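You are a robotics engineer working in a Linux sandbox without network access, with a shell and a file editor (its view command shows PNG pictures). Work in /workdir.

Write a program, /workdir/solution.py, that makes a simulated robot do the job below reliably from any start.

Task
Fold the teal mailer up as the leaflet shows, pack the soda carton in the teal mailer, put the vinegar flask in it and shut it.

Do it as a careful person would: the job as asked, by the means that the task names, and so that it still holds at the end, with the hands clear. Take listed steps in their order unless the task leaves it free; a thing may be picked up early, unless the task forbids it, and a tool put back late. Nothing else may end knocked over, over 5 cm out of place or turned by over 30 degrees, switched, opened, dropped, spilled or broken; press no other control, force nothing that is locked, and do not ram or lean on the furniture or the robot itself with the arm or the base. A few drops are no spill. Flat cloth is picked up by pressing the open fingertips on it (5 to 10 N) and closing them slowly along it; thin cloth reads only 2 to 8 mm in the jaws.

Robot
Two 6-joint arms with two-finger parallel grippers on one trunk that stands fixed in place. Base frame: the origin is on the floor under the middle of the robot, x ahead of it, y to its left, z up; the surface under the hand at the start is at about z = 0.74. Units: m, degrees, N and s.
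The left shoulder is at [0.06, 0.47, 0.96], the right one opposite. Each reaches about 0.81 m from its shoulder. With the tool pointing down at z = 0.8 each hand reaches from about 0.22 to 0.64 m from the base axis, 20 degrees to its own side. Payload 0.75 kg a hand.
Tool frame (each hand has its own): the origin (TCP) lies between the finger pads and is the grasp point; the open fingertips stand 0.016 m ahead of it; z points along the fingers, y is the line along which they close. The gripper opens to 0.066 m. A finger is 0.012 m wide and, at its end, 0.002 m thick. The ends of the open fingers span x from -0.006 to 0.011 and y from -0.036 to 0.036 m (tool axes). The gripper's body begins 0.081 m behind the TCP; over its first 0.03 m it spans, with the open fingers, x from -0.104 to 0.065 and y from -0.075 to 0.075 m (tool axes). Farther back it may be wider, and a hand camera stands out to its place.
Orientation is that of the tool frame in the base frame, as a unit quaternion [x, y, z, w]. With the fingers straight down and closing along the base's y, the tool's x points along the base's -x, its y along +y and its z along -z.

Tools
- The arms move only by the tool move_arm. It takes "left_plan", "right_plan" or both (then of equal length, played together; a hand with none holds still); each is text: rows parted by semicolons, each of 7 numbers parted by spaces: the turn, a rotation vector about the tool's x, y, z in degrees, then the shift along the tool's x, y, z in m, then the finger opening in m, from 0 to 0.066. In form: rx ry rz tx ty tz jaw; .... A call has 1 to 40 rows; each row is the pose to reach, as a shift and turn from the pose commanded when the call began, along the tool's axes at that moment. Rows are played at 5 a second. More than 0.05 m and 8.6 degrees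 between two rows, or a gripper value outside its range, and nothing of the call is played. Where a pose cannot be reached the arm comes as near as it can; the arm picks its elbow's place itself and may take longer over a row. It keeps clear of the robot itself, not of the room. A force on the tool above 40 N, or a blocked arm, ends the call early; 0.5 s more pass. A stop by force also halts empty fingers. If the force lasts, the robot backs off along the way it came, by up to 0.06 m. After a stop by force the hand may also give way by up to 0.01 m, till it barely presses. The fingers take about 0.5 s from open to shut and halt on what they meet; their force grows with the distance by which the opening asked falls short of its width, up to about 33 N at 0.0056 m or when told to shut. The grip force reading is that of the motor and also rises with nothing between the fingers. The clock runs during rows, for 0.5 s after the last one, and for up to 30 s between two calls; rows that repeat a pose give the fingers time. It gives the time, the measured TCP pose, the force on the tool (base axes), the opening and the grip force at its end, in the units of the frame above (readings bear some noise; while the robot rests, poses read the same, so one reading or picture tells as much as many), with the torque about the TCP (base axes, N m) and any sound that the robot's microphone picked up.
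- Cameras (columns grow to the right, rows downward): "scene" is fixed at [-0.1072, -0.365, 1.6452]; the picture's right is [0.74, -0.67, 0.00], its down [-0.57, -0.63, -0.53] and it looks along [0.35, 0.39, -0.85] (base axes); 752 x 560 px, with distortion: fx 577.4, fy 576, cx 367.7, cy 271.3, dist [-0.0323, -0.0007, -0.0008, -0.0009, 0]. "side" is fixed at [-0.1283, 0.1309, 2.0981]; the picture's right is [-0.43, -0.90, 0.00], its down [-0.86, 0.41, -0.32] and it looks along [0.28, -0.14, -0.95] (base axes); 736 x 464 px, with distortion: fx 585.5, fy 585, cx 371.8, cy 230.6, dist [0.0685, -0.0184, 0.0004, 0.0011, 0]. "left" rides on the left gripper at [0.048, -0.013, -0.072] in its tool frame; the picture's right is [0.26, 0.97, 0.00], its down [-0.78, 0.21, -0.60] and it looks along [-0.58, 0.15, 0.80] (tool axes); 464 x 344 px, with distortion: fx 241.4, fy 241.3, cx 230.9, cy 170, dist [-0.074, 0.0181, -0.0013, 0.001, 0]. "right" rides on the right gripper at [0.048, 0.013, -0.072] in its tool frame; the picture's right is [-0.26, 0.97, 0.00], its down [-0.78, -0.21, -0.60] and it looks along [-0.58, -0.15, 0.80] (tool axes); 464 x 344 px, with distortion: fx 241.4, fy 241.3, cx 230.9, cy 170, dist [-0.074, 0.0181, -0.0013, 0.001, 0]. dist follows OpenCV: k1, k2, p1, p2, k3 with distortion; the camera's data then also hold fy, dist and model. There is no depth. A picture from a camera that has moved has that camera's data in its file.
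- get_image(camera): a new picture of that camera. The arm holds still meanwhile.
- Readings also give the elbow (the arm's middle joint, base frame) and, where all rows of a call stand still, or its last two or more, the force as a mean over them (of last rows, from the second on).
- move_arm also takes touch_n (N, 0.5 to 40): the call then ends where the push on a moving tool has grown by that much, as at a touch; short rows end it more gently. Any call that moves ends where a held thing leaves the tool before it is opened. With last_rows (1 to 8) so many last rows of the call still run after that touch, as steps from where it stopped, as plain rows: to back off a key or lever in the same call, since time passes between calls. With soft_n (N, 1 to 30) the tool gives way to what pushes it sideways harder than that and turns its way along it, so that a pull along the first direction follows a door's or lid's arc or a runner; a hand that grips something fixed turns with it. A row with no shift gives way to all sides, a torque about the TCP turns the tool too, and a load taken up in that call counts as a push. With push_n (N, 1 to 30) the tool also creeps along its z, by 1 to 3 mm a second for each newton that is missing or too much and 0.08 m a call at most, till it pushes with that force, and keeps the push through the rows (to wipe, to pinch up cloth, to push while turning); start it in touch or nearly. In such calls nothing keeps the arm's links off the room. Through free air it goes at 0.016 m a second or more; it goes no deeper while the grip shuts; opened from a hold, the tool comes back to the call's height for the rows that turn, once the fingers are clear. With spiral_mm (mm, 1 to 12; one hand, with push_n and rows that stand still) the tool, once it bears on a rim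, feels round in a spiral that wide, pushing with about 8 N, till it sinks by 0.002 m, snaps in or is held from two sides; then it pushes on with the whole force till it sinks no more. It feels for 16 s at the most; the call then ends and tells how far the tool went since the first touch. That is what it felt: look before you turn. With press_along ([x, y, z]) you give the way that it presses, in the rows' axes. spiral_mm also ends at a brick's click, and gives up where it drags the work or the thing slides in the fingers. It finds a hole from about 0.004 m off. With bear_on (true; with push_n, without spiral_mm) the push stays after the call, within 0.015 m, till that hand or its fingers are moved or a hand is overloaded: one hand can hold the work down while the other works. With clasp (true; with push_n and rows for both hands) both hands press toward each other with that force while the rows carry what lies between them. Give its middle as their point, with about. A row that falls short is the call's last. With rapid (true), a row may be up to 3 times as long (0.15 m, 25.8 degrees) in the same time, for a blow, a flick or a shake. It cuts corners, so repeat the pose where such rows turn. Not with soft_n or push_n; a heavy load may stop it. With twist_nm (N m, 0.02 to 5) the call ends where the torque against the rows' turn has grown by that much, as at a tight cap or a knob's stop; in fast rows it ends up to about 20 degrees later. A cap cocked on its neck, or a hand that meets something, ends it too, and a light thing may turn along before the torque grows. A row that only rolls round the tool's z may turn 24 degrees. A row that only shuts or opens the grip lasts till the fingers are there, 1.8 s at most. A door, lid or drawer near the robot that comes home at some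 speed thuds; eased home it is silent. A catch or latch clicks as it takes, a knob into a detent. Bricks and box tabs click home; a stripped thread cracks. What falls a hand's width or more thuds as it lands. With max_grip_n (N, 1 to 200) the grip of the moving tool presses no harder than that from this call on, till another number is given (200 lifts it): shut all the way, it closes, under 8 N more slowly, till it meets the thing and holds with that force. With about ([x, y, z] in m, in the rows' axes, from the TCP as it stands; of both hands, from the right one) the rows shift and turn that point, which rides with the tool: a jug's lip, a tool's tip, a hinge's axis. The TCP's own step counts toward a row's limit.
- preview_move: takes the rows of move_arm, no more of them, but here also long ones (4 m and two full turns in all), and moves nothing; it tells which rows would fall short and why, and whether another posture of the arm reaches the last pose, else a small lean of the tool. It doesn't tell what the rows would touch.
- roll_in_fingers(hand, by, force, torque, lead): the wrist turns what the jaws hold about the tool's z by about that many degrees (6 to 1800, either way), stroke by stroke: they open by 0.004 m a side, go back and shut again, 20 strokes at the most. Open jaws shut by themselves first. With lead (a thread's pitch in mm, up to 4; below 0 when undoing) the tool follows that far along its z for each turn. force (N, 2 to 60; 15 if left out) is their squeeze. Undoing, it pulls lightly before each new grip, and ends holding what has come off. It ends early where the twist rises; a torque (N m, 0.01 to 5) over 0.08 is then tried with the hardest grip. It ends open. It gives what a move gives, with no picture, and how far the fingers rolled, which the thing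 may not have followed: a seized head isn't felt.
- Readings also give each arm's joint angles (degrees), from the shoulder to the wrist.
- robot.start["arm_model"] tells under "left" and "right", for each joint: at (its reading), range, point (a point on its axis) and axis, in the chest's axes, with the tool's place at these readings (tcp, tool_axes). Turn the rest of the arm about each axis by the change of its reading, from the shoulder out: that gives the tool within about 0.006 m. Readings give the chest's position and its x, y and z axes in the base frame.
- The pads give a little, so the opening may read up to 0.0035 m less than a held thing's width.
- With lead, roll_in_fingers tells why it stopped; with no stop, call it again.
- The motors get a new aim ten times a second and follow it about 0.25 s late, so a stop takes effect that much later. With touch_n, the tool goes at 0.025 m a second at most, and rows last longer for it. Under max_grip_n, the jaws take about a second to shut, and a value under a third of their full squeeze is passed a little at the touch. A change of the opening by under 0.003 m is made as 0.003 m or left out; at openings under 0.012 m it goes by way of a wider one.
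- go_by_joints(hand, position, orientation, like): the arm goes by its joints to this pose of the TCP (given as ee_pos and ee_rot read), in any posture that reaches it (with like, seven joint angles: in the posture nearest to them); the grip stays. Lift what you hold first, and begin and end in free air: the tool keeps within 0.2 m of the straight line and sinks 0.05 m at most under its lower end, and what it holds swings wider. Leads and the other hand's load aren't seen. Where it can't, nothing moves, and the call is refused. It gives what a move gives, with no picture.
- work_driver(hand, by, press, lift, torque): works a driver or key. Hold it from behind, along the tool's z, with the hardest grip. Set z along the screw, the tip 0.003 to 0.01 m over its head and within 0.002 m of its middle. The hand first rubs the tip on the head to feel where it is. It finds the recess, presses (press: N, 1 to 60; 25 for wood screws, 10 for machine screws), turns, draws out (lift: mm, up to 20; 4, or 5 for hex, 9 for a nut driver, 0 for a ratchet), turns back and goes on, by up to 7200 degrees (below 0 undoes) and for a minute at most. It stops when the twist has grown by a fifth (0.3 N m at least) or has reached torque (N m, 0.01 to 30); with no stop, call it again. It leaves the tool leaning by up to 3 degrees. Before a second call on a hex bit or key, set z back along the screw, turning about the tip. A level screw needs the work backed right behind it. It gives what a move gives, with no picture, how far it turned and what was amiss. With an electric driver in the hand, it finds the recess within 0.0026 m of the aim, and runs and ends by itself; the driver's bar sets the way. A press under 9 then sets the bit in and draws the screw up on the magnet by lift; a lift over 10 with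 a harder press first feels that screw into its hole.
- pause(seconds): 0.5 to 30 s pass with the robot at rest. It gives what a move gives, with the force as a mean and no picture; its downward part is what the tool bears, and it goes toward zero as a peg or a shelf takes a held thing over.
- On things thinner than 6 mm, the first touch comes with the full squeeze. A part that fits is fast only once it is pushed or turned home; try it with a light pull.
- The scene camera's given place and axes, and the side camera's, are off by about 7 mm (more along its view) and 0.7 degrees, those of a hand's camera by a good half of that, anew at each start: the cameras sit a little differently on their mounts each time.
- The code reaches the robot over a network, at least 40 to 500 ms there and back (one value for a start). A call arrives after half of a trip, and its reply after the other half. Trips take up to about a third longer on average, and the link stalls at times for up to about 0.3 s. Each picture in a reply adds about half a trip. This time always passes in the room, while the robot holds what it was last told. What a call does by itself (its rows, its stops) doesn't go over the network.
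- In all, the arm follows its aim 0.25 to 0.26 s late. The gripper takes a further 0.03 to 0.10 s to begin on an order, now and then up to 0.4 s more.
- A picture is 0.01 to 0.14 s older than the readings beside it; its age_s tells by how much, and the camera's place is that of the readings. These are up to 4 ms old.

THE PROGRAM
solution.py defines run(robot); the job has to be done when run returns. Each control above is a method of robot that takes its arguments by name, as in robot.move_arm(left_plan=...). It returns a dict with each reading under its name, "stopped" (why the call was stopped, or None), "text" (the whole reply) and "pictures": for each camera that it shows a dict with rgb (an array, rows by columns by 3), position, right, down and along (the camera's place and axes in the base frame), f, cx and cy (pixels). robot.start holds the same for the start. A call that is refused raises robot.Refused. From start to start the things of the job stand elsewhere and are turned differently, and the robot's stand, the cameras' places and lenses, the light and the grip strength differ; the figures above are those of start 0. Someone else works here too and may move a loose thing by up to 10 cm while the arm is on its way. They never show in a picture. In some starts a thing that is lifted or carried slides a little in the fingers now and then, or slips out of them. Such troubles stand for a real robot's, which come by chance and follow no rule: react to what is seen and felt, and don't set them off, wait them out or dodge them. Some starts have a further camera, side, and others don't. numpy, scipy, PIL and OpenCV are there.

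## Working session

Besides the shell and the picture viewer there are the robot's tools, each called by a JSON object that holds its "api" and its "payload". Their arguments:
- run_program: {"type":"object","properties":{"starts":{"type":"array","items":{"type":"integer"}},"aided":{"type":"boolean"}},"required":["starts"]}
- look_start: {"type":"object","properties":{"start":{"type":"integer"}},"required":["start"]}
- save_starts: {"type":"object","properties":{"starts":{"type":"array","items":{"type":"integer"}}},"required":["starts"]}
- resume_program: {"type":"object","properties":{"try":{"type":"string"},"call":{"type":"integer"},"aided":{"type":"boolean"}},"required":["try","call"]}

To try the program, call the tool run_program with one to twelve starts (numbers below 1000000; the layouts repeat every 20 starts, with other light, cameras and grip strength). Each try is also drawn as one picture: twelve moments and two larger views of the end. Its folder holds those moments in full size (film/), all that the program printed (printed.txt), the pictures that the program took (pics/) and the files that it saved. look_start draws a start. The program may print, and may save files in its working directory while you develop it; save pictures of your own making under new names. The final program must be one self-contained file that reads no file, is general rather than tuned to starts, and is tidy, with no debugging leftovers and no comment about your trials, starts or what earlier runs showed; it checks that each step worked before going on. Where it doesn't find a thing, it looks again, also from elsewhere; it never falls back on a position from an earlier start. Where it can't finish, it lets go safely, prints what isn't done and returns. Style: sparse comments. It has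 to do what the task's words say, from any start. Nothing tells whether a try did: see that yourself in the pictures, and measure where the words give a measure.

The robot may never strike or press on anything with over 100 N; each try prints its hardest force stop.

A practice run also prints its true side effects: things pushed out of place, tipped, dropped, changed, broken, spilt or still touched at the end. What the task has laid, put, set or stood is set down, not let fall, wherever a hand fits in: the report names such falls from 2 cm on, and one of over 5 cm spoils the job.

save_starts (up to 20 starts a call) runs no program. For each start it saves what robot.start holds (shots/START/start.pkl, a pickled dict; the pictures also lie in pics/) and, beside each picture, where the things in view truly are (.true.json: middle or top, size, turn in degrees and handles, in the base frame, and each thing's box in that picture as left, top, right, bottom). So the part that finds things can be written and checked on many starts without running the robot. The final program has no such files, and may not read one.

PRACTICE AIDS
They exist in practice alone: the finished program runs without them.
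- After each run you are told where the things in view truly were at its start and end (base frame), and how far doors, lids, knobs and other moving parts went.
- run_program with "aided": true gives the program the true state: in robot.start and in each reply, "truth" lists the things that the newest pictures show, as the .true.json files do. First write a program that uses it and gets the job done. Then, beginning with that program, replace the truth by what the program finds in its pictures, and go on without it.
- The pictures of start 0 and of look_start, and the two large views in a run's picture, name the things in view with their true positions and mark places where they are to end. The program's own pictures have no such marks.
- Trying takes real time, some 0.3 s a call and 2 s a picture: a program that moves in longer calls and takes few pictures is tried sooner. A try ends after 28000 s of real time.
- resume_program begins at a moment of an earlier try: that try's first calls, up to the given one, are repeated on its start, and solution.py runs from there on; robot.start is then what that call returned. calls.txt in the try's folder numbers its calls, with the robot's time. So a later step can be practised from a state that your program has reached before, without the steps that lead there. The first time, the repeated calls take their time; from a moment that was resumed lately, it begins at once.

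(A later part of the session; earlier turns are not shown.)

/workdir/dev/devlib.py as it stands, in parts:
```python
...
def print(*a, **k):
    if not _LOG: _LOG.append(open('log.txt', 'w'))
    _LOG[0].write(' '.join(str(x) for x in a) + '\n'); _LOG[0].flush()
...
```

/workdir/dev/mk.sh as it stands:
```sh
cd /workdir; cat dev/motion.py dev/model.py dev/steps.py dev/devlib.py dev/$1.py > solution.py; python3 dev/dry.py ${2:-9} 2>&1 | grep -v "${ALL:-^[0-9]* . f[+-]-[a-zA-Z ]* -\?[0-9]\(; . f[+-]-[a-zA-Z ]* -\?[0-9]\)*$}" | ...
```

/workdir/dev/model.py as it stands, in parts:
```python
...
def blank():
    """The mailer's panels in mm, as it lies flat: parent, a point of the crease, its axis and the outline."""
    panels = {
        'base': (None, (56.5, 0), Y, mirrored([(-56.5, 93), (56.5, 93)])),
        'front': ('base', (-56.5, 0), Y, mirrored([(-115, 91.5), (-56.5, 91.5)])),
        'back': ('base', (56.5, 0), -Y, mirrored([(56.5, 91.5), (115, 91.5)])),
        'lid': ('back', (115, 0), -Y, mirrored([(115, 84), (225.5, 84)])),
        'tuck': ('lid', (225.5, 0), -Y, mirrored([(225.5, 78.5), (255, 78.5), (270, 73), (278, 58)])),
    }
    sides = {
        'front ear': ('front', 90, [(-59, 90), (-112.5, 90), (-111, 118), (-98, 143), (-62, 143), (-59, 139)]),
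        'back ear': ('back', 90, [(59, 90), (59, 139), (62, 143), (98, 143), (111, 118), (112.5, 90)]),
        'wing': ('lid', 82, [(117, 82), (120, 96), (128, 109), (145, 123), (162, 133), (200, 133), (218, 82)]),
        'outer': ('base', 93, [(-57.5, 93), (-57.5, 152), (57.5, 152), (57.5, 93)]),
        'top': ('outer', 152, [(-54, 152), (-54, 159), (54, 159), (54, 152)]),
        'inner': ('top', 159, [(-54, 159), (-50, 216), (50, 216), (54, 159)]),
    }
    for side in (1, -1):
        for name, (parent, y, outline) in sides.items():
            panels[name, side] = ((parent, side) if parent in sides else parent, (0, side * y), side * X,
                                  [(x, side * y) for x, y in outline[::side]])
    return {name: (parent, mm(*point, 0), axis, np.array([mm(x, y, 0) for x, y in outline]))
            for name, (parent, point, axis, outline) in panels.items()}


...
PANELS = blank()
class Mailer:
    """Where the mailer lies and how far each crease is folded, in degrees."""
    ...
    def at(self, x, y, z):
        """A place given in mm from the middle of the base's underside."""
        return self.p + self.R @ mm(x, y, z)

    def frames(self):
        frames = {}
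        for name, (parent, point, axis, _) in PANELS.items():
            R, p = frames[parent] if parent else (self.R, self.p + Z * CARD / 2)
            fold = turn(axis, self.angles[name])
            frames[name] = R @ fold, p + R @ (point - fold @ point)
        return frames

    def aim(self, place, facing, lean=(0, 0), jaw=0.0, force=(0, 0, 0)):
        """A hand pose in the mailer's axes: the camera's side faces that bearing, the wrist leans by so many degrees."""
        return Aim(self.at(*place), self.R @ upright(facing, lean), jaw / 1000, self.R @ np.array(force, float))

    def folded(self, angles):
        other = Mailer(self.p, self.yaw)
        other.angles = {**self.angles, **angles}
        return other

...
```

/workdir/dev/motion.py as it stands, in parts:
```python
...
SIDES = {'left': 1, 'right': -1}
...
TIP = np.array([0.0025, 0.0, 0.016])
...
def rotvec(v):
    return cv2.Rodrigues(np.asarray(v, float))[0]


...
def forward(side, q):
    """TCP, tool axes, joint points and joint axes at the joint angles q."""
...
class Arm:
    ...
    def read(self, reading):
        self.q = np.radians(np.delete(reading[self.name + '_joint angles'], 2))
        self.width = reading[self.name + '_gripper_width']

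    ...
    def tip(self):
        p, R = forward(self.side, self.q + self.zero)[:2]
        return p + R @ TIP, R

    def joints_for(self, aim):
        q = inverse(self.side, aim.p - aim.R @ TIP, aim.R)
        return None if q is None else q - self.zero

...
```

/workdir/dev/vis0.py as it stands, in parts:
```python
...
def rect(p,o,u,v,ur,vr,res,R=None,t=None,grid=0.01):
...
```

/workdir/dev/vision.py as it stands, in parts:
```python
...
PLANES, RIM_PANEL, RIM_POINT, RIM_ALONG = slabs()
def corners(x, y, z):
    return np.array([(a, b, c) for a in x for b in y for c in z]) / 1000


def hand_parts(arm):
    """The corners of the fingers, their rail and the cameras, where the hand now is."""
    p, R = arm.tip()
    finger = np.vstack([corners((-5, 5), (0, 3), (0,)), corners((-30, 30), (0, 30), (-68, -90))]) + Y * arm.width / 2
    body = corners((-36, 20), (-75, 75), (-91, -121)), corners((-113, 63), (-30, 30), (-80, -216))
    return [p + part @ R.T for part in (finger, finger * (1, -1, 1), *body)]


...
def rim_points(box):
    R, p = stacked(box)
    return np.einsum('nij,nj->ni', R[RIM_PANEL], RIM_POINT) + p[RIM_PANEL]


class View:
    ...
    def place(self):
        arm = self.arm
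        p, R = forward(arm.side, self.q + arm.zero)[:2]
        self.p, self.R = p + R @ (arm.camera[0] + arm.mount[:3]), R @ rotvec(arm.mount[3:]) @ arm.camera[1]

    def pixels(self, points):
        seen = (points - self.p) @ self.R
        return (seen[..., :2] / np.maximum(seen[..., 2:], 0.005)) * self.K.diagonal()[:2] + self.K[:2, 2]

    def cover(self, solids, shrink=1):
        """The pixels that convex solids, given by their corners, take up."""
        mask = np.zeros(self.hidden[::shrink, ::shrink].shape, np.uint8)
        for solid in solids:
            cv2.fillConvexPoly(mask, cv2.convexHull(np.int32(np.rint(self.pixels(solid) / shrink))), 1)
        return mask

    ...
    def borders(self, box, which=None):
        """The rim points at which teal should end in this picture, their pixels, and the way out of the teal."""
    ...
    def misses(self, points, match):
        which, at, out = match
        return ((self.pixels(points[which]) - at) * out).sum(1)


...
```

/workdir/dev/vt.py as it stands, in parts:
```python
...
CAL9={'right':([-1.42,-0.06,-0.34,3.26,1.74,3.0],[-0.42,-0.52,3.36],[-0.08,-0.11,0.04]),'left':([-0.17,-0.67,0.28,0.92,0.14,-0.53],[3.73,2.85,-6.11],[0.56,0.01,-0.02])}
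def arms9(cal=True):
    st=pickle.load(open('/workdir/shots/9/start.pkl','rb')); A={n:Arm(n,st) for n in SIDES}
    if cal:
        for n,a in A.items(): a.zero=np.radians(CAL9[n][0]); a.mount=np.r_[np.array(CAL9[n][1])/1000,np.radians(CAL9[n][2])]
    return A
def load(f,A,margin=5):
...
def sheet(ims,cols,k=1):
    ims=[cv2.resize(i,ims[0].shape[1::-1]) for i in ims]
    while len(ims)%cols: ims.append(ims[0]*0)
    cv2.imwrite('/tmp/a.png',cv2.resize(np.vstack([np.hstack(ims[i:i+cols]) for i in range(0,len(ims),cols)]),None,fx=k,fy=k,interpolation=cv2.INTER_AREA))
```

View /tmp/a.png

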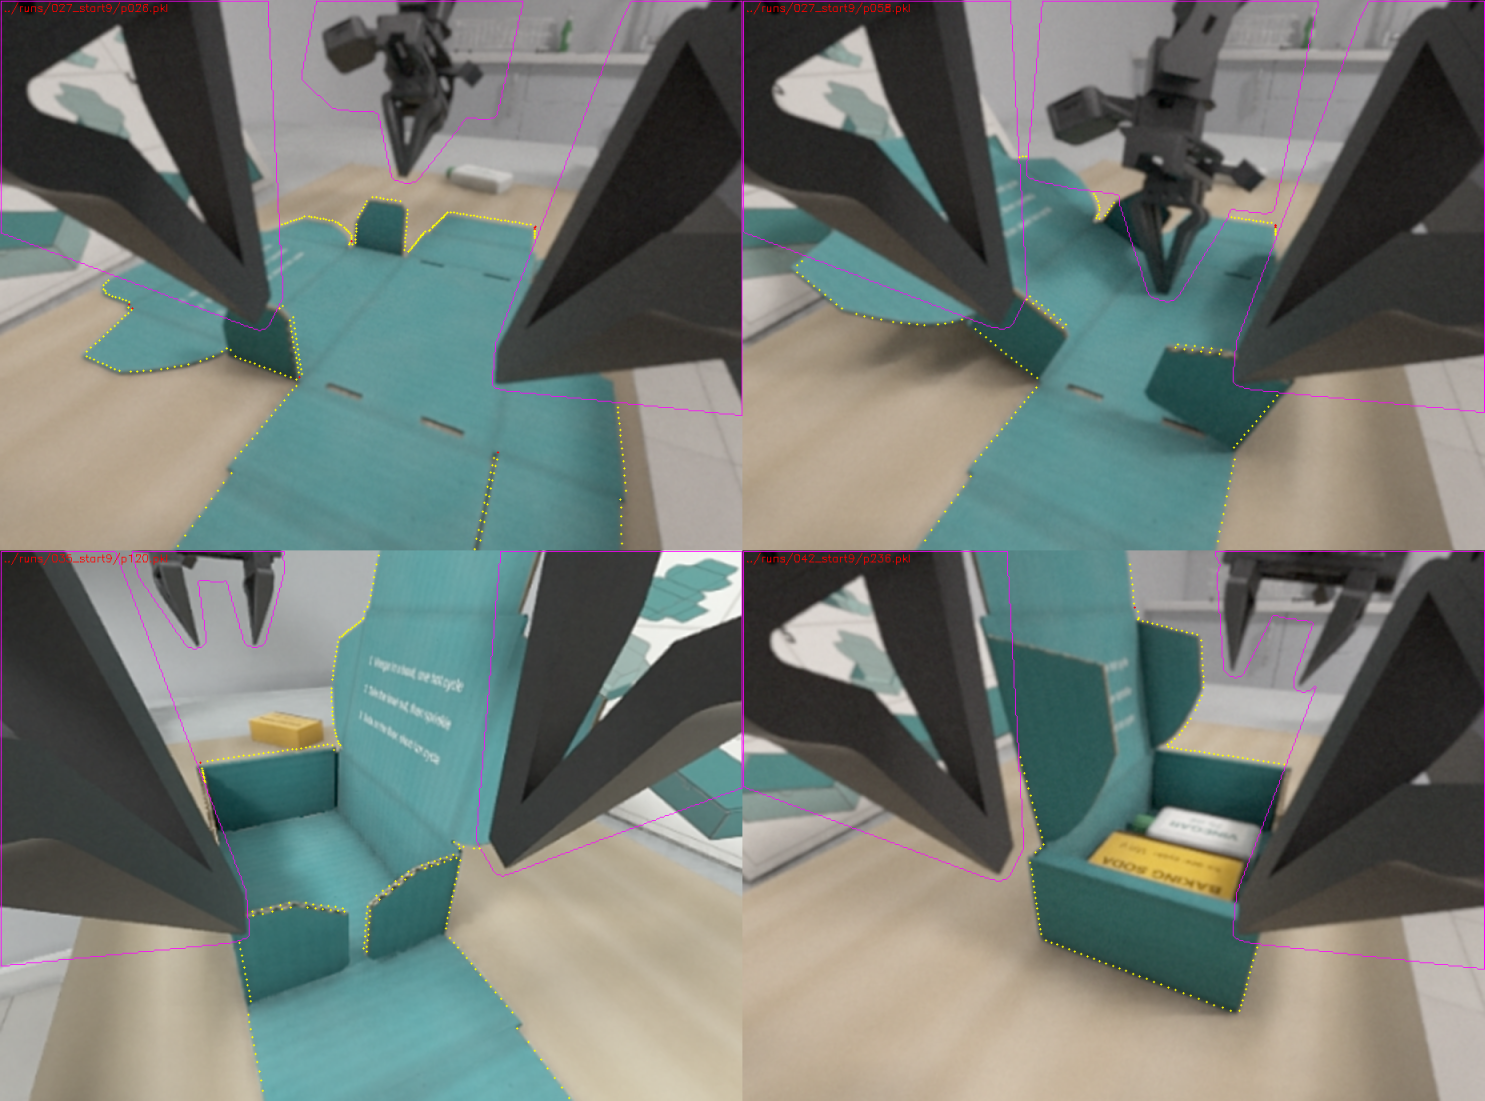

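```bash
cd /workdir/dev; cat >> vision.py <<'E'


def settle(residuals, x, sigma, scale, rounds=3):
    """Robust Gauss-Newton steps on x, which is held near zero by its spreads. Also gives the spreads that remain."""
    for _ in range(rounds):
        r = residuals(x)
        J = np.column_stack([(residuals(x + step) - r) * 100 for step in np.diag(sigma / 100)])
        weight = 0.3 / (scale ** 2 + r ** 2)
        H = J.T @ (J * weight[:, None]) + np.eye(len(x))
        x = x - sigma * np.linalg.solve(H, J.T @ (weight * r) + x / sigma)
    residuals(x)
    return x, sigma * np.sqrt(np.linalg.inv(H).diagonal())


def climb(score, x, steps, rounds=3):
    """The best x nearby, by ever smaller steps along each of its axes."""
    x, best = np.array(x, float), score(x)
    for k in range(rounds):
        moves, better = np.vstack([np.diag(steps), -np.diag(steps)]) / 2 ** k, True
        while better:
            better = False
            for move in moves:
                while (value := score(x + move)) > best:
                    x, best, better = x + move, value, True
    return x


def overlap(views, box):
    """How much more teal than anything else the mailer would cover in these pictures."""
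    faces = [PANELS[name][3] @ R.T + p for name, (R, p) in box.frames().items()]
    return sum(float((view.evidence * view.cover(faces, 2)).sum()) for view in views)


def varied(box, x, names=()):
    other = box.folded({name: box.angles[name] + change for name, change in zip(names, x[3:])})
    other.p[:2] += x[:2]
    other.yaw += x[2]
    return other


def search(views, box, reach=0.13):
    """The mailer, folded as it is, where it best covers the teal in the pictures."""
    score = lambda x: overlap(views, varied(box, x))
    shifts = np.arange(-reach, reach + 0.001, 0.026)
    places = sorted(((x, y, yaw) for x in shifts for y in shifts for yaw in (-25, 0, 25)), key=score)
    return varied(box, max((climb(score, x, (0.012, 0.012, 6)) for x in places[-5:]), key=score))


def refine(views, box, doubts, spans=(12, 7, 4, 2.5)):
    """The mailer with its place and its doubtful creases fitted to the edges in the pictures."""
    names = list(doubts)
    x, sigma = np.zeros(3 + len(names)), np.array([0.02, 0.02, 10, *doubts.values()])
    for span in spans:
        matches = [view.match(varied(box, x, names), span) for view in views]

        def residuals(x):
            points = rim_points(varied(box, x, names))
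            return np.concatenate([view.misses(points, match) for view, match in zip(views, matches)])

        x, spread = settle(residuals, x, sigma, span / 4)
    fitted = varied(box, x, names)
    fitted.spread = dict(zip(['x', 'y', 'yaw', *names], spread))
    return fitted


def agreement(views, box, panels=PANELS):
    """How many border points of these panels should show, and the share of them that do."""
    mine, points = np.array([name in panels for name in PANELS])[RIM_PANEL], rim_points(box)
    due = sum(mine[view.borders(box)[0]].sum() for view in views)
    matches = [view.match(box, 3) for view in views]
    shown = sum((mine[match[0]] & (np.abs(view.misses(points, match)) < 2)).sum() for view, match in zip(views, matches))
    return due, shown / max(due, 1)


def flat_match(view, box):
    """The edges of the flat blank in a picture whose camera's place is only roughly known."""
    box = varied(box, climb(lambda x: overlap([view], varied(box, x)), np.zeros(3), (0.016, 0.016, 4)))
    points, p, R, x = rim_points(box), view.p, view.R, np.zeros(6)
    for span in (20, 14, 9, 6, 4):
        match = view.match(box, span)

        def residuals(x):
            view.p, view.R = box.p + rotvec(x[3:]) @ (p - box.p) + x[:3], rotvec(x[3:]) @ R
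            return view.misses(points, match)

        x = settle(residuals, x, np.repeat([0.015, 0.06], 3), span / 4)[0]
    return view.match(box, 3)


def calibrate(views, box):
    """Fits the joints' zero errors, the cameras' mounts and the flat blank's place to pictures of it."""
    arms = list(dict.fromkeys(view.arm for view in views))
    sigma = np.concatenate([[0.05, 0.05, 10, 0.01], *[np.repeat([0.03, 0.004, 0.007], [6, 3, 3])] * len(arms)])
    x, matches = np.zeros(len(sigma)), [flat_match(view, box) for view in views]

    def placed(x):
        for arm, errors in zip(arms, x[4:].reshape(-1, 2, 6)):
            arm.zero, arm.mount = errors
        for view in views:
            view.place()
        return Mailer(box.p + x[[0, 1, 3]], box.yaw + x[2])

    def residuals(x):
        points = rim_points(placed(x))
        return np.concatenate([view.misses(points, match) for view, match in zip(views, matches)])

    for scale, span in ((20, None), (3, 8), (1.5, 3), (0.8, None)):
        x, spread = settle(residuals, x, sigma, scale)
        matches = [view.match(placed(x), span) for view in views] if span else matches
    box = placed(x)
    box.spread = spread
    return box
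E
python3 - <<'E'
from vt import *
A=arms9(); ims=[]; D={}
for h in A:
    V=[load(f,A)[0] for f in sorted(glob.glob(f'../runs/006_start9/cal_{h}*'))]
    mx=np.max([v.rgb.max(-1) for v in V],0); D[h]=(V[-1],mx<115,A[h].tip(),A[h].width); print(A[h].width)
def masks(x):
    for h,(v,m,(p,R),w) in D.items():
        finger=np.vstack([corners((x[0],x[1]),(x[6],x[6]+x[2]),(x[7],)),corners((x[3],x[4]),(x[6],x[5]),(-68,-90))])+Y*w/2
        yield v,m,v.cover([p+f@R.T for f in (finger,finger*(1,-1,1))])
def score(x): return -sum(((c==0)&m)[:200].sum()*3+((c>0)&~m)[:200].sum() for v,m,c in masks(x))
x=climb(score,[-4,4,2,-40,24,28,0,0],[1,1,1,2,2,2,1,1],4); print(x,score(x))
for v,m,c in masks(x): ims.append(np.dstack([m*255,c*255,c*0]).astype(np.uint8)[::-1,::-1])
sheet(ims,2)
E
```

```text
0.066
0.066
[ -3.5   5.2  -1.  -17.   21.8  22.    0.    1. ] -1923
```

View /tmp/a.png

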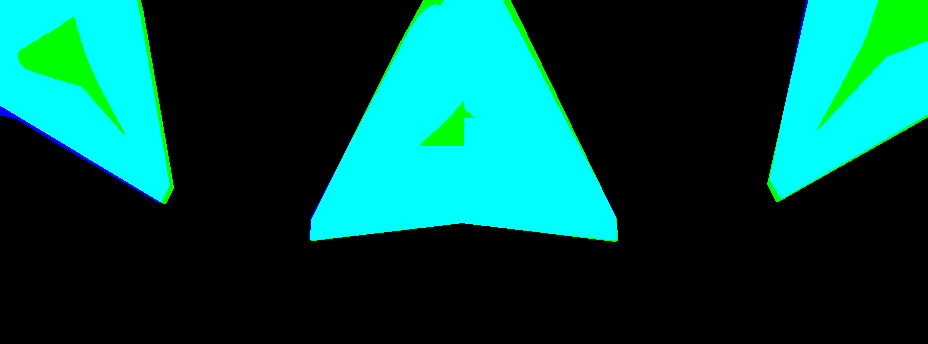

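```bash
cd /workdir/dev; sed -i 's/corners((-5, 5), (0, 3), (0,)), corners((-30, 30), (0, 30), (-68, -90))/corners((-4, 5), (0, 2), (0,)), corners((-18, 23), (0, 24), (-68, -90))/' vision.py
sed -n 1,60p e6.py 2>/dev/null | head -40; python3 - <<'E'
from vt import *
rng=np.random.default_rng(0)
def tiperr(A,box,ref):
    out=[]
    for h,a in A.items():
        E=[]
        for place,facing,lean in [((78,143,0),180,(0,8)),((-12,89,12),0,(-4,0)),((-56,45,30),90,(0,0)),((26,90,16),0,(-30,0)),((50,100,124),270,(0,56)),((-61,64,30),150,(-2,22)),((-12,200,10),75,(-4,38))]:
            s=a.side; aim=box.aim(np.array(place)*[1,s,1],s*facing,np.array(lean)*[1,s]); q=a.joints_for(aim)
            p,R=forward(s,q+ref[0][h])[:2]; E.append((p+R@TIP-ref[1].at(*(np.array(place)*[1,s,1])))*1000)
        out.append(np.abs(E).max(0))
    return np.concatenate(out)
ref=({h:np.radians(CAL9[h][0]) for h in SIDES},Mailer([0.342,-0.02,0.749]))
for n in (24,10,10,10,6):
    A=arms9(False); V=[]
    for h in A:
        F=sorted(glob.glob(f'../runs/006_start9/cal_{h}*')); V+=[load(F[i],A,18)[0] for i in rng.permutation(len(F))[:n]]
    t=time.time(); box=search(V[::n//2],Mailer([0.32,0,0.745])); t1=time.time()-t; print(box.p*1000,box.yaw)
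    box=calibrate(V,box); print(n,'t %.1f %.1f'%(t1,time.time()-t),box.p*1000,round(box.yaw,2),agreement(V,box),'rms %.2f'%np.concatenate([v.misses(rim_points(box),v.match(box,3)) for v in V]).std(),'tip',tiperr(A,box,ref))
    for h,a in A.items(): print('  ',h,np.degrees(a.zero),a.mount[:3]*1000,np.degrees(a.mount[3:]))
    if n==24:
        ref=({h:a.zero.copy() for h,a in A.items()},box); pickle.dump({h:(a.zero,a.mount) for h,a in A.items()},open('cal9.pkl','wb'))
        R={}
        for v in V:
            m=v.match(box,4); P=rim_points(box); r=v.misses(P,m)
            o=np.cross(RIM_ALONG[m[0]],Z); sc=np.abs(((v.pixels(P[m[0]]+o*1e-3)-v.pixels(P[m[0]]))*m[2]).sum(1))
            for i,e,s in zip(m[0],r,sc):
                nm=list(PANELS)[RIM_PANEL[i]]; a=RIM_ALONG[i]; sg=1 if isinstance(nm,str) else nm[1]
                if s>0.6: R.setdefault((nm if isinstance(nm,str) else nm[0],round(math.degrees(math.atan2(a[1],sg*a[0])))),[]).append((-e/s,-e,v.arm.side))
        for k,r in R.items():
            r=np.array(r); print(k,len(r),'mm out: L %.1f R %.1f'%tuple(np.median(r[r[:,2]==s,0]) if (r[:,2]==s).any() else np.nan for s in(1,-1)),end='; ')
        print()
E
```

```text
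RESUME = None
def experiment(rig, spy):
    c = spy.origin = np.array([0.342, -0.02, 0.749])
    P = lambda x, y, z: c + np.array([x, y, z]) / 1000
    L, R = rig.left, rig.right
    pic = lambda cam: spy.get_image(camera=cam)
    RL = frame([0, -0.7, -1], X)
    RR = frame([0, 1.4, -1], Y)
    A = lambda y, z, f=(0, 0, 0), x=80: Aim(P(x, y, z) + RR[:, 1] * 0.033, RR, OPEN, f)
    rig.move({L: [Aim(P(10, 10, 100), RL, OPEN), Aim(P(10, 10, 20), RL, OPEN)], R: [A(-160, 100), A(-160, 20)]})
    rig.move({L: [Aim(P(10, 10, 3), RL, OPEN), Aim(P(10, 10, 3), RL, OPEN, (0, 0, -20))], R: [A(-160, 0), A(-160, 0, (0, 0, -3))]}, speed=0.03)
    pic('right')
    rig.move({R: [A(-143, 0, (0, 0, -3))]}, speed=0.02)
    pic('right')
    rig.move({R: [A(-143, 0, (0, 5, -3))]}, speed=0.02)
    pic('right')
    rig.move({R: [A(-143, 0, (0, 5, 0))]}, speed=0.02)
    rig.move({R: [A(-143, 4, (0, 5, 0))]}, speed=0.005)
    pic('right')
    rig.move({R: [A(-141, 12, (0, 4, 0))]}, speed=0.01)
    pic('right')
    rig.move({R: [A(-125, 25)]}, speed=0.02)
    pic('right')
[347. -24. 745.] 1.5
24 t 0.9 8.6 [343.6 -20.8 750.5] -0.29 (np.int64(7787), np.float64(0.8588673430075767)) rms 0.91 tip [1.4 2.2 2.2 0.4 1.6 1.2]
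   left [-0.  -0.3 -0.3  0.6  0.2 -0.5] [ 4.3  2.3 -7.5] [ 0.5 -0.2 -0. ]
   right [-1.5 -0.  -0.5  3.2  1.8  3.3] [0.4 0.4 2.4] [ 0.  -0.3  0.2]
('front', 90) 413 mm out: L 0.0 R 0.3; ('back', -90) 61 mm out: L 0.0 R -0.2; ('back ear', 90) 346 mm out: L -1.0 R -0.9; ('back ear', -87) 311 mm out: L 0.2 R 0.2; ('wing', 78) 147 mm out: L -1.0 R -0.7; ('wing', 58) 155 mm out: L -1.7 R -1.4; ('outer', -90) 474 mm out: L -0.7 R -0.4; ('front ear', 87) 96 mm out: L 0.2 R 0.6; ('front ear', -90) 143 mm out: L -1.5 R -1.1; ('wing', 39) 217 mm out: L -2.0 R -1.6; ('outer', 90) 236 mm out: L 0.0 R 0.3; ('top', -90) 44 mm out: L -1.1 R -1.0; ('inner', -86) 449 mm out: L -0.6 R -0.5; ('front ear', 0) 88 mm out: L -0.4 R -0.7; ('back ear', 0) 270 mm out: L -0.4 R -0.4; ('back ear', -63) 237 mm out: L -0.6 R -0.6; ('wing', 30) 156 mm out: L -1.7 R -1.4; ('wing', 0) 258 mm out: L -0.5 R -0.4; ('outer', 0) 18 mm out: L 1.2 R 1.1; ('top', 90) 21 mm out: L -0.1 R -0.3; ('inner', 86) 230 mm out: L 0.2 R 0.0; ('inner', 0) 226 mm out: L 0.2 R 0.7; ('lid', 180) 32 mm out: L -1.2 R 0.0; ('tuck', 180) 109 mm out: L -1.3 R -0.2; ('wing', -71) 273 mm out: L 1.2 R 0.5; ('front ear', 63) 78 mm out: L -0.4 R 0.0; ('lid', 0) 19 mm out: L -0.3 R -1.5; ('lid', -90) 17 mm out: L 0.3 R -0.6; ('tuck', 0) 58 mm out: L -0.6 R -1.8; ('tuck', -20) 19 mm out: L 0.4 R -1.2; ('tuck', -62) 12 mm out: L 1.8 R nan; ('tuck', -90) 185 mm out: L 1.1 R 0.0; ('tuck', -118) 29 mm out: L 1.4 R 1.1; ('tuck', -160) 38 mm out: L 1.4 R 0.6; 
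[346. -23. 745.] 1.5
10 t 0.9 4.5 [343.8 -21.1 752.5] -0.25 (np.int64(3472), np.float64(0.8626152073732719)) rms 0.88 tip [0.9 1.  0.9 0.5 1.8 1.3]
   left [-0.  -0.8  0.   0.6  0.1 -0.4] [ 3.5  2.3 -6.8] [ 0.5 -0.1 -0. ]
   right [-1.4  0.  -0.8  3.1  2.   3.5] [0.9 0.2 1.1] [-0.1 -0.4  0.2]
[346. -21. 745.] 0.0
10 t 1.2 4.7 [343.5 -21.1 749.8] -0.25 (np.int64(3172), np.float64(0.873266078184111)) rms 0.82 tip [0.7 0.1 0.3 0.5 0.7 0.2]
   left [-0.  -0.2 -0.4  0.6  0.2 -0.3] [ 3.7  1.6 -7.5] [ 0.4 -0.  -0. ]
   right [-1.5 -0.  -0.4  3.1  1.7  3.1] [0.5 0.3 3.3] [-0.1 -0.4  0.2]
[344. -23. 745.] 0.0
10 t 1.0 4.3 [342.2 -20.2 751.7] -0.23 (np.int64(3471), np.float64(0.8591184096802075)) rms 0.89 tip [0.3 0.4 0.2 0.3 0.9 0.5]
   left [ 0.  -0.6  0.1  0.7  0.2 -0.5] [ 4.3  2.4 -7.4] [ 0.5 -0.2 -0. ]
   right [-1.3 -0.4 -0.2  3.2  1.8  3.4] [0.1 0.1 3.1] [-0.1 -0.4  0.2]
[343. -23. 745.] 0.0
6 t 1.0 2.8 [344. -20. 754.] -0.55 (np.int64(2013), np.float64(0.8609041231992052)) rms 0.84 tip [1.2 0.5 0.8 0.9 1.7 1.1]
   left [-0.1 -0.8 -0.   0.6  0.3 -0.6] [ 1.8  1.2 -8.7] [0.3 0.4 0. ]
   right [-1.5 -0.6 -0.2  3.1  1.8  3.6] [0.7 0.7 3.4] [-0.1 -0.6  0.2]
```

```bash
cd /workdir/dev; cat > mosaic.py <<'E'
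from vt import *
A=arms9(False); V=[]
for h in A: V+=[load(f,A,18)[0] for f in sorted(glob.glob(f'../runs/006_start9/cal_{h}*'))]
box=calibrate(V,Mailer([0.342,-0.02,0.749]))
print(box.p*1000,round(box.yaw,2),agreement(V,box),'rms %.2f'%np.concatenate([v.misses(rim_points(box),v.match(box,3)) for v in V]).std())
for h,a in A.items(): print('  ',h,np.degrees(a.zero).round(2).tolist(),a.mount[:3]*1000,np.degrees(a.mount[3:]))
pickle.dump({h:(a.zero,a.mount) for h,a in A.items()},open('cal9.pkl','wb'))
R={}
for v in V:
    m=v.match(box,4); P=rim_points(box); r=v.misses(P,m)
    o=np.cross(RIM_ALONG[m[0]],Z); sc=np.abs(((v.pixels(P[m[0]]+o*1e-3)-v.pixels(P[m[0]]))*m[2]).sum(1))
    for i,e,s in zip(m[0],r,sc):
        nm=list(PANELS)[RIM_PANEL[i]]; a=RIM_ALONG[i]; sg=1 if isinstance(nm,str) else nm[1]
        if s>0.6: R.setdefault((nm if isinstance(nm,str) else nm[0],round(math.degrees(math.atan2(a[1],sg*a[0])))),[]).append((-e/s,-e,v.arm.side))
for k,r in sorted(R.items()):
    r=np.array(r); print(*k,'%.1f/%.1f'%tuple(np.median(r[r[:,2]==s,0]) if (r[:,2]==s).any() else np.nan for s in(1,-1)),end='; ')
res=0.28; xs=np.arange(-125,290,res); ys=np.arange(0,228,res); S=np.zeros((len(ys),len(xs),3)); W=np.zeros((len(ys),len(xs)))
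for v in V:
    if v.arm.side>0: continue
    for s in (1,-1):
        P=box.p+np.stack(np.broadcast_arrays(xs[None],s*ys[:,None],3.0),-1)/1000@box.R.T
        uv=v.pixels(P).astype(np.float32); d=np.linalg.norm(P-v.p,axis=-1)
        w=cv2.remap(1-v.hidden.astype(np.float32),uv,None,1)*((v.p[2]-P[...,2])/d**2)**4
        S+=cv2.remap(v.rgb,uv,None,cv2.INTER_CUBIC)*w[...,None]; W+=w
im=(255*(np.clip(S/(W[...,None]+1e-9),0,255)/255)**.8)[:,:,::-1].astype(np.uint8).copy()
for n,(_,_,_,o) in PANELS.items():
    for q in o: cv2.circle(im,(int(round((q[0]*1000+125)/res)),int(round(q[1]*1000/res))),2,(0,0,255),-1)
for q in RIM_POINT: cv2.circle(im,(int(round((q[0]*1000+125)/res)),int(round(q[1]*1000/res))),1,(0,255,255),-1)
cv2.imwrite('/tmp/a.png',im)
E
python3 mosaic.py
```

```text
[343.6 -20.8 750.5] -0.29 (np.int64(7788), np.float64(0.8591422701592193)) rms 0.91
   left [-0.02, -0.32, -0.28, 0.63, 0.19, -0.5] [ 4.3  2.3 -7.5] [ 0.5 -0.2 -0. ]
   right [-1.45, -0.01, -0.52, 3.16, 1.8, 3.31] [0.4 0.4 2.4] [ 0.  -0.3  0.2]
back -90 0.0/-0.2; back ear -87 0.2/0.2; back ear -63 -0.6/-0.6; back ear 0 -0.4/-0.4; back ear 90 -1.0/-0.9; front 90 0.0/0.3; front ear -90 -1.5/-1.1; front ear 0 -0.4/-0.7; front ear 63 -0.4/0.0; front ear 87 0.2/0.6; inner -86 -0.6/-0.5; inner 0 0.2/0.7; inner 86 0.2/0.0; lid -90 0.3/-0.6; lid 0 -0.3/-1.5; lid 180 -1.2/0.0; outer -90 -0.7/-0.4; outer 0 1.2/1.1; outer 90 0.0/0.3; top -90 -1.1/-1.0; top 90 -0.1/-0.3; tuck -160 1.4/0.6; tuck -118 1.4/1.1; tuck -90 1.1/0.0; tuck -62 1.8/nan; tuck -20 0.4/-1.2; tuck 0 -0.6/-1.8; tuck 180 -1.3/-0.2; wing -71 1.2/0.5; wing 0 -0.5/-0.4; wing 30 -1.7/-1.4; wing 39 -2.0/-1.6; wing 58 -1.7/-1.4; wing 78 -1.0/-0.7; 
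```

View /tmp/a.png

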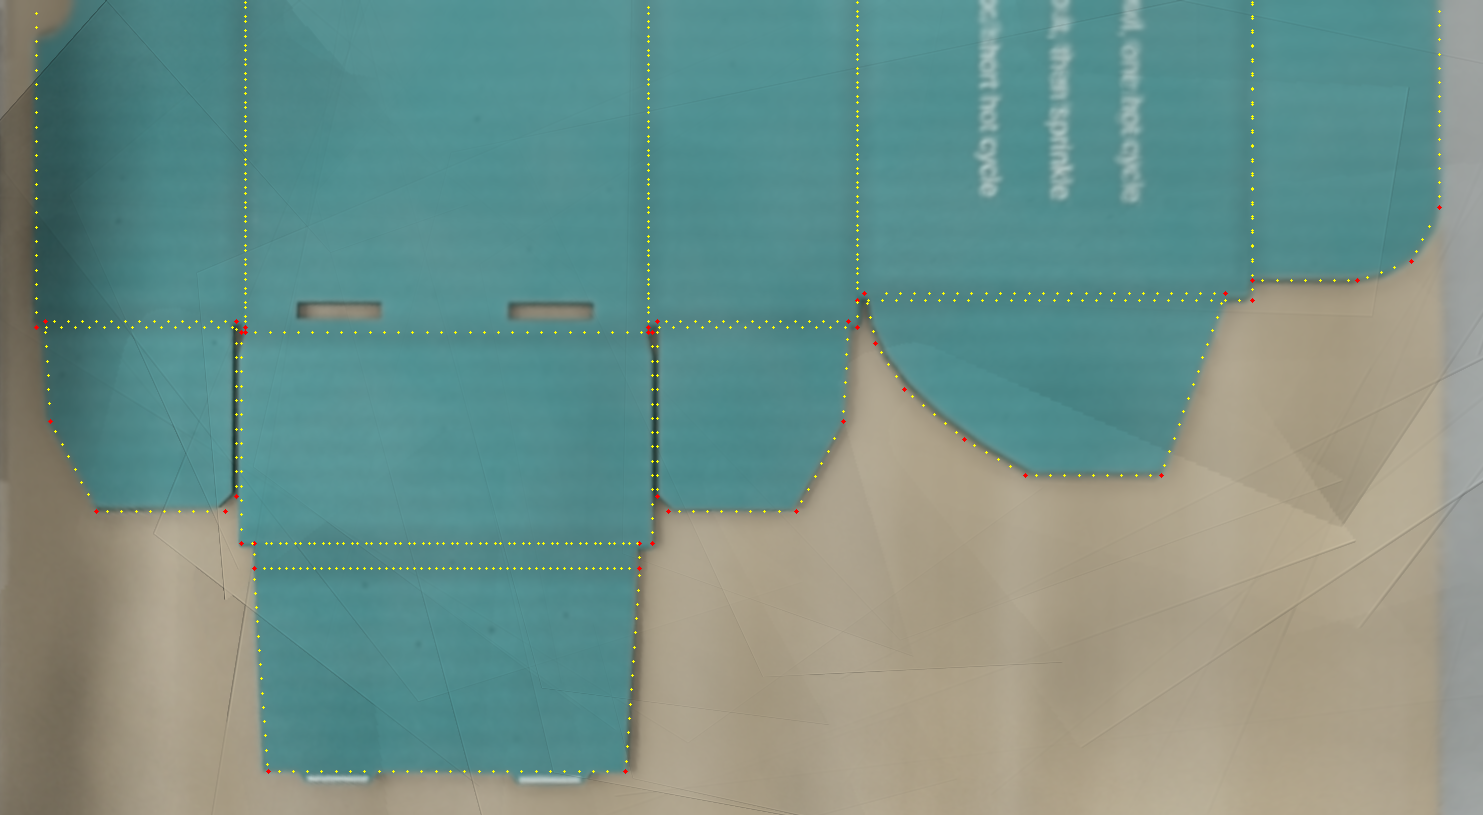

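```bash
cd /workdir/dev; python3 - <<'E'
s=open('model.py').read()
s=s.replace("[(225.5, 78.5), (255, 78.5), (270, 73), (278, 58)]","[(225.5, 78), (260, 78), (273, 72), (278.5, 60)]")
s=s.replace("[(-59, 90), (-112.5, 90), (-111, 118), (-98, 143), (-62, 143), (-59, 139)]","[(-60, 90), (-113, 90), (-111, 118), (-98, 142.5), (-64, 142.5), (-60, 138.5)]")
s=s.replace("[(59, 90), (59, 139), (62, 143), (98, 143), (111, 118), (112.5, 90)]","[(60, 90), (60, 138.5), (64, 142.5), (98, 142.5), (111, 118), (113, 90)]")
s=s.replace("[(117, 82), (120, 96), (128, 109), (145, 123), (162, 133), (200, 133), (218, 82)]","[(117.5, 82), (121.5, 96), (130, 108), (146, 121.5), (165, 132.5), (200.5, 132.5), (218.5, 82)]")
open('model.py','w').write(s)
E
python3 mosaic.py; cat > tt.py <<'E'
from vt import *
A=arms9(False)
for h,(z,m) in pickle.load(open('cal9.pkl','rb')).items(): A[h].zero,A[h].mount=z,m
rng=np.random.default_rng(0); ZB=float(sys.argv[1])
nm=lambda n:n if isinstance(n,str) else ''.join(w[0] for w in n[0].split())+'LR'[n[1]<0]
for run in (27,29,35,36,37,38,40,44):
  for f in sorted(glob.glob(f'../runs/{run:03d}*/p*.pkl')):
    v,b=load(f,A)
    if v is None: continue
    b.p[2]=ZB
    doubts={n:8.0 for n in PANELS if abs(b.angles[n])>4 and n[0] not in('top','inner')}
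    p=varied(b,np.r_[rng.normal(0,.004,2),rng.normal(0,2),rng.normal(0,3,len(doubts))],list(doubts))
    t=time.time(); o=refine([v],p,doubts)
    print(f[8:11],f[-7:-4],v.arm.name[0],'d',(o.p-b.p)[:2]*1000,'%.1f'%(o.yaw-b.yaw),'s %.1f %.1f'%(o.spread['x']*1000,o.spread['y']*1000),'ag %d %.2f'%agreement([v],o),' '.join(f"{nm(n)} {o.angles[n]-b.angles[n]:.0f}/{o.spread[n]:.0f}" for n in doubts if abs(o.angles[n]-b.angles[n])>2 and o.spread[n]<5))
E

```

```text
[342.8 -20.8 749.8] -0.31 (np.int64(8038), np.float64(0.8826822592684748)) rms 0.64
   left [0.04, -0.25, -0.3, 0.63, 0.15, -0.42] [ 4.3  1.7 -7.5] [ 0.4 -0.1 -0. ]
   right [-1.38, 0.02, -0.48, 3.14, 1.68, 3.35] [0.7 0.5 2.3] [ 0.  -0.3  0.2]
back -90 0.1/0.2; back 0 -0.5/-1.7; back 180 nan/0.0; back ear -86 0.2/0.3; back ear -62 -0.4/-0.3; back ear 0 -0.2/-0.1; back ear 45 0.1/0.2; back ear 90 0.0/-0.3; front 0 0.2/nan; front 90 -0.2/0.0; front 180 -2.2/-0.5; front ear -90 -0.4/0.0; front ear -45 -0.3/-0.4; front ear 0 -0.4/-0.7; front ear 62 -0.4/-0.1; front ear 86 0.0/0.6; inner -86 -0.3/-0.2; inner 0 0.0/0.6; inner 86 0.2/0.0; lid -90 0.0/0.0; lid 0 -0.8/-1.2; lid 180 -0.5/-0.4; outer -90 -0.4/-0.3; outer 0 0.8/1.0; outer 90 -0.1/0.2; top -90 -0.7/-0.5; top 90 -0.2/-0.4; tuck -155 1.0/-0.5; tuck -115 0.5/-0.5; tuck -90 0.8/0.0; tuck -65 0.0/nan; tuck -25 -0.3/nan; tuck 0 -0.6/-0.4; tuck 180 -0.3/-0.3; wing -70 1.1/0.5; wing 0 -0.5/-0.3; wing 30 -0.4/-0.3; wing 40 -0.4/-0.2; wing 55 -0.3/-0.2; wing 74 -0.3/-0.2; 
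```

```bash
cd /workdir/dev; time python3 tt.py 0.7500
```

```text
027 003 l d [-0.6 -1.3] -0.5 s 0.4 0.3 ag 182 0.80 
027 013 r d [ 0.2 -1.6] -0.2 s 0.1 0.3 ag 296 0.92 beL 3/1
027 016 r d [ 1. -1.] -0.3 s 0.2 0.3 ag 231 0.89 beL -2/4
027 026 l d [ 0.4 -1.2] -0.4 s 0.2 0.3 ag 301 0.99 beR 4/2
027 044 r d [ 0.5 -0.3] -0.2 s 0.2 0.3 ag 243 0.99 beL 2/1
027 047 l d [0.5 0.7] -0.4 s 0.4 0.4 ag 107 0.86 back 2/2 beL 3/1
027 058 l d [ 0.6 -1.2] -0.2 s 0.3 0.4 ag 166 0.97 front -2/1
027 070 r d [1.4 0.7] -0.2 s 0.2 0.4 ag 213 0.89 front 12/2 beL 3/1 feR 6/2
027 077 l d [ 0.5 -1.7] -0.0 s 0.2 0.3 ag 239 0.98 
027 080 l d [ 1.4 -2.7] 0.1 s 0.3 0.5 ag 169 0.91 front -3/1 beR 7/4
027 103 l d [ 0.1 -1.4] -0.4 s 0.3 0.9 ag 139 0.99 
029 060 l d [ 1.1 -1.3] -0.1 s 0.2 0.3 ag 174 0.91 
029 070 r d [ 1.1 -0.3] -0.5 s 0.2 0.3 ag 201 0.96 
029 077 l d [ 0.5 -1.9] -0.1 s 0.2 0.3 ag 243 0.97 beR 4/4
029 080 l d [ 0.9 -2.8] -0.0 s 0.3 0.4 ag 193 0.96 feL -3/1 beR 8/4
035 116 r d [1.2 0.2] -0.4 s 0.5 0.4 ag 184 0.92 oL 4/1
035 120 r d [1.2 0.3] -0.6 s 0.4 0.4 ag 211 0.99 oL 5/1 feR -2/1
035 129 r d [1.2 0.2] -0.7 s 0.4 0.3 ag 215 0.99 oL 4/1
035 131 l d [ 0.8 -2.1] -0.3 s 0.3 0.2 ag 184 0.85 front -3/1
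035 136 r d [1.  0.2] -0.8 s 0.4 0.3 ag 209 0.98 oL 4/1
035 163 l d [ 0.5 -2.5] -0.5 s 0.5 0.2 ag 109 0.97 back -2/1 lid 3/1 oR 6/1
036 164 l d [ 0.3 -2.3] -0.3 s 0.5 0.2 ag 104 0.99 front -2/1 lid 2/1 oR 4/1
037 173 l d [ 0.  -1.9] -0.4 s 0.4 0.2 ag 144 0.97 front 5/1 lid 2/1 oR 4/1
037 175 r d [ 0.6 -0.9] -0.6 s 0.3 0.2 ag 150 0.99 front 3/1 oL 3/1 feR -5/1
038 178 l d [-2.   5.4] 2.0 s 20.0 20.0 ag 0 0.00 
038 182 l d [-7.1 -3.9] -6.2 s 20.0 20.0 ag 0 0.00 
038 185 l d [-1.3 -5.9] -0.0 s 20.0 5.7 ag 42 0.50 oR 5/5
038 190 l d [ 0.2 -1.9] -0.4 s 0.4 0.2 ag 134 0.99 oR 4/1
038 193 r d [-3.1 -5.3] -2.0 s 20.0 20.0 ag 0 0.00 
038 197 r d [-11.7   0.5] -2.1 s 20.0 20.0 ag 0 0.00 
038 200 r d [1.9 0.5] -0.4 s 8.0 5.7 ag 34 0.59 
038 205 r d [ 0.9 -0.8] -0.6 s 0.4 0.2 ag 138 1.00 oL 4/1
040 211 l d [ 0.6 -1.4] -0.4 s 0.4 0.2 ag 137 0.99 front 2/1 oR 5/1
040 220 r d [ 0.3 -0.9] -0.2 s 0.4 0.2 ag 118 0.97 front 2/1 lid 2/1 oL 3/1
040 225 r d [ 0.4 -0.7] -0.4 s 0.4 0.2 ag 146 0.97 front 2/1 wL 3/2 oL 4/1
040 232 r d [ 1. -1.] -0.3 s 0.8 0.3 ag 159 0.99 oL 3/1
040 239 l d [ 1.1 -2. ] 0.3 s 0.4 0.2 ag 183 0.97 wR 2/2 oR 4/1
040 240 r d [ 0.4 -1.4] -0.2 s 0.8 0.3 ag 176 0.98 wL 3/2 oL 4/1
040 252 r d [ 0.2 -0.9] 0.0 s 0.8 0.3 ag 183 0.50 front 2/1 back -4/1 lid 3/1 oL 4/2 feR -6/2
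040 266 r d [-0.1 -1.4] -0.3 s 0.6 0.3 ag 142 0.82 oL 5/1
040 270 l d [ 0.5 -2.2] -0.4 s 0.6 0.2 ag 164 0.57 front 3/1 back -9/1 lid 7/1 tuck 4/2 feL -3/2
040 271 r d [ 0.8 -1.1] -0.6 s 0.5 0.3 ag 275 0.64 oL 4/3
044 253 r d [-1.2 -0.2] -0.4 s 4.4 0.2 ag 110 0.56 front 2/4 lid 2/4
044 265 r d [ 0.6 -1. ] -0.1 s 0.4 0.2 ag 133 0.99 oL 4/1
044 267 l d [ 0.2 -1.8] -0.4 s 0.4 0.2 ag 123 1.00 front -3/1 oR 4/1
real	0m6.855s
user	0m6.724s
sys	0m0.222s
```

```bash
cd /workdir/dev; python3 - <<'E'
from vis0 import *
ims=[]
for n in (0,7,10,9):
    s=pickle.load(open(f'/workdir/shots/{n}/start.pkl','rb'))
    ims.append(np.hstack([rect(s['pictures'][c],(0,0,0.741),(0,1,0),(1,0,0),(-0.42,0.42),(0.46,0.80),0.0012,grid=0.05) for c in ('scene','side')]))
cv2.imwrite('/tmp/a.png',np.vstack(ims))
E
```

```text
(no output)
```

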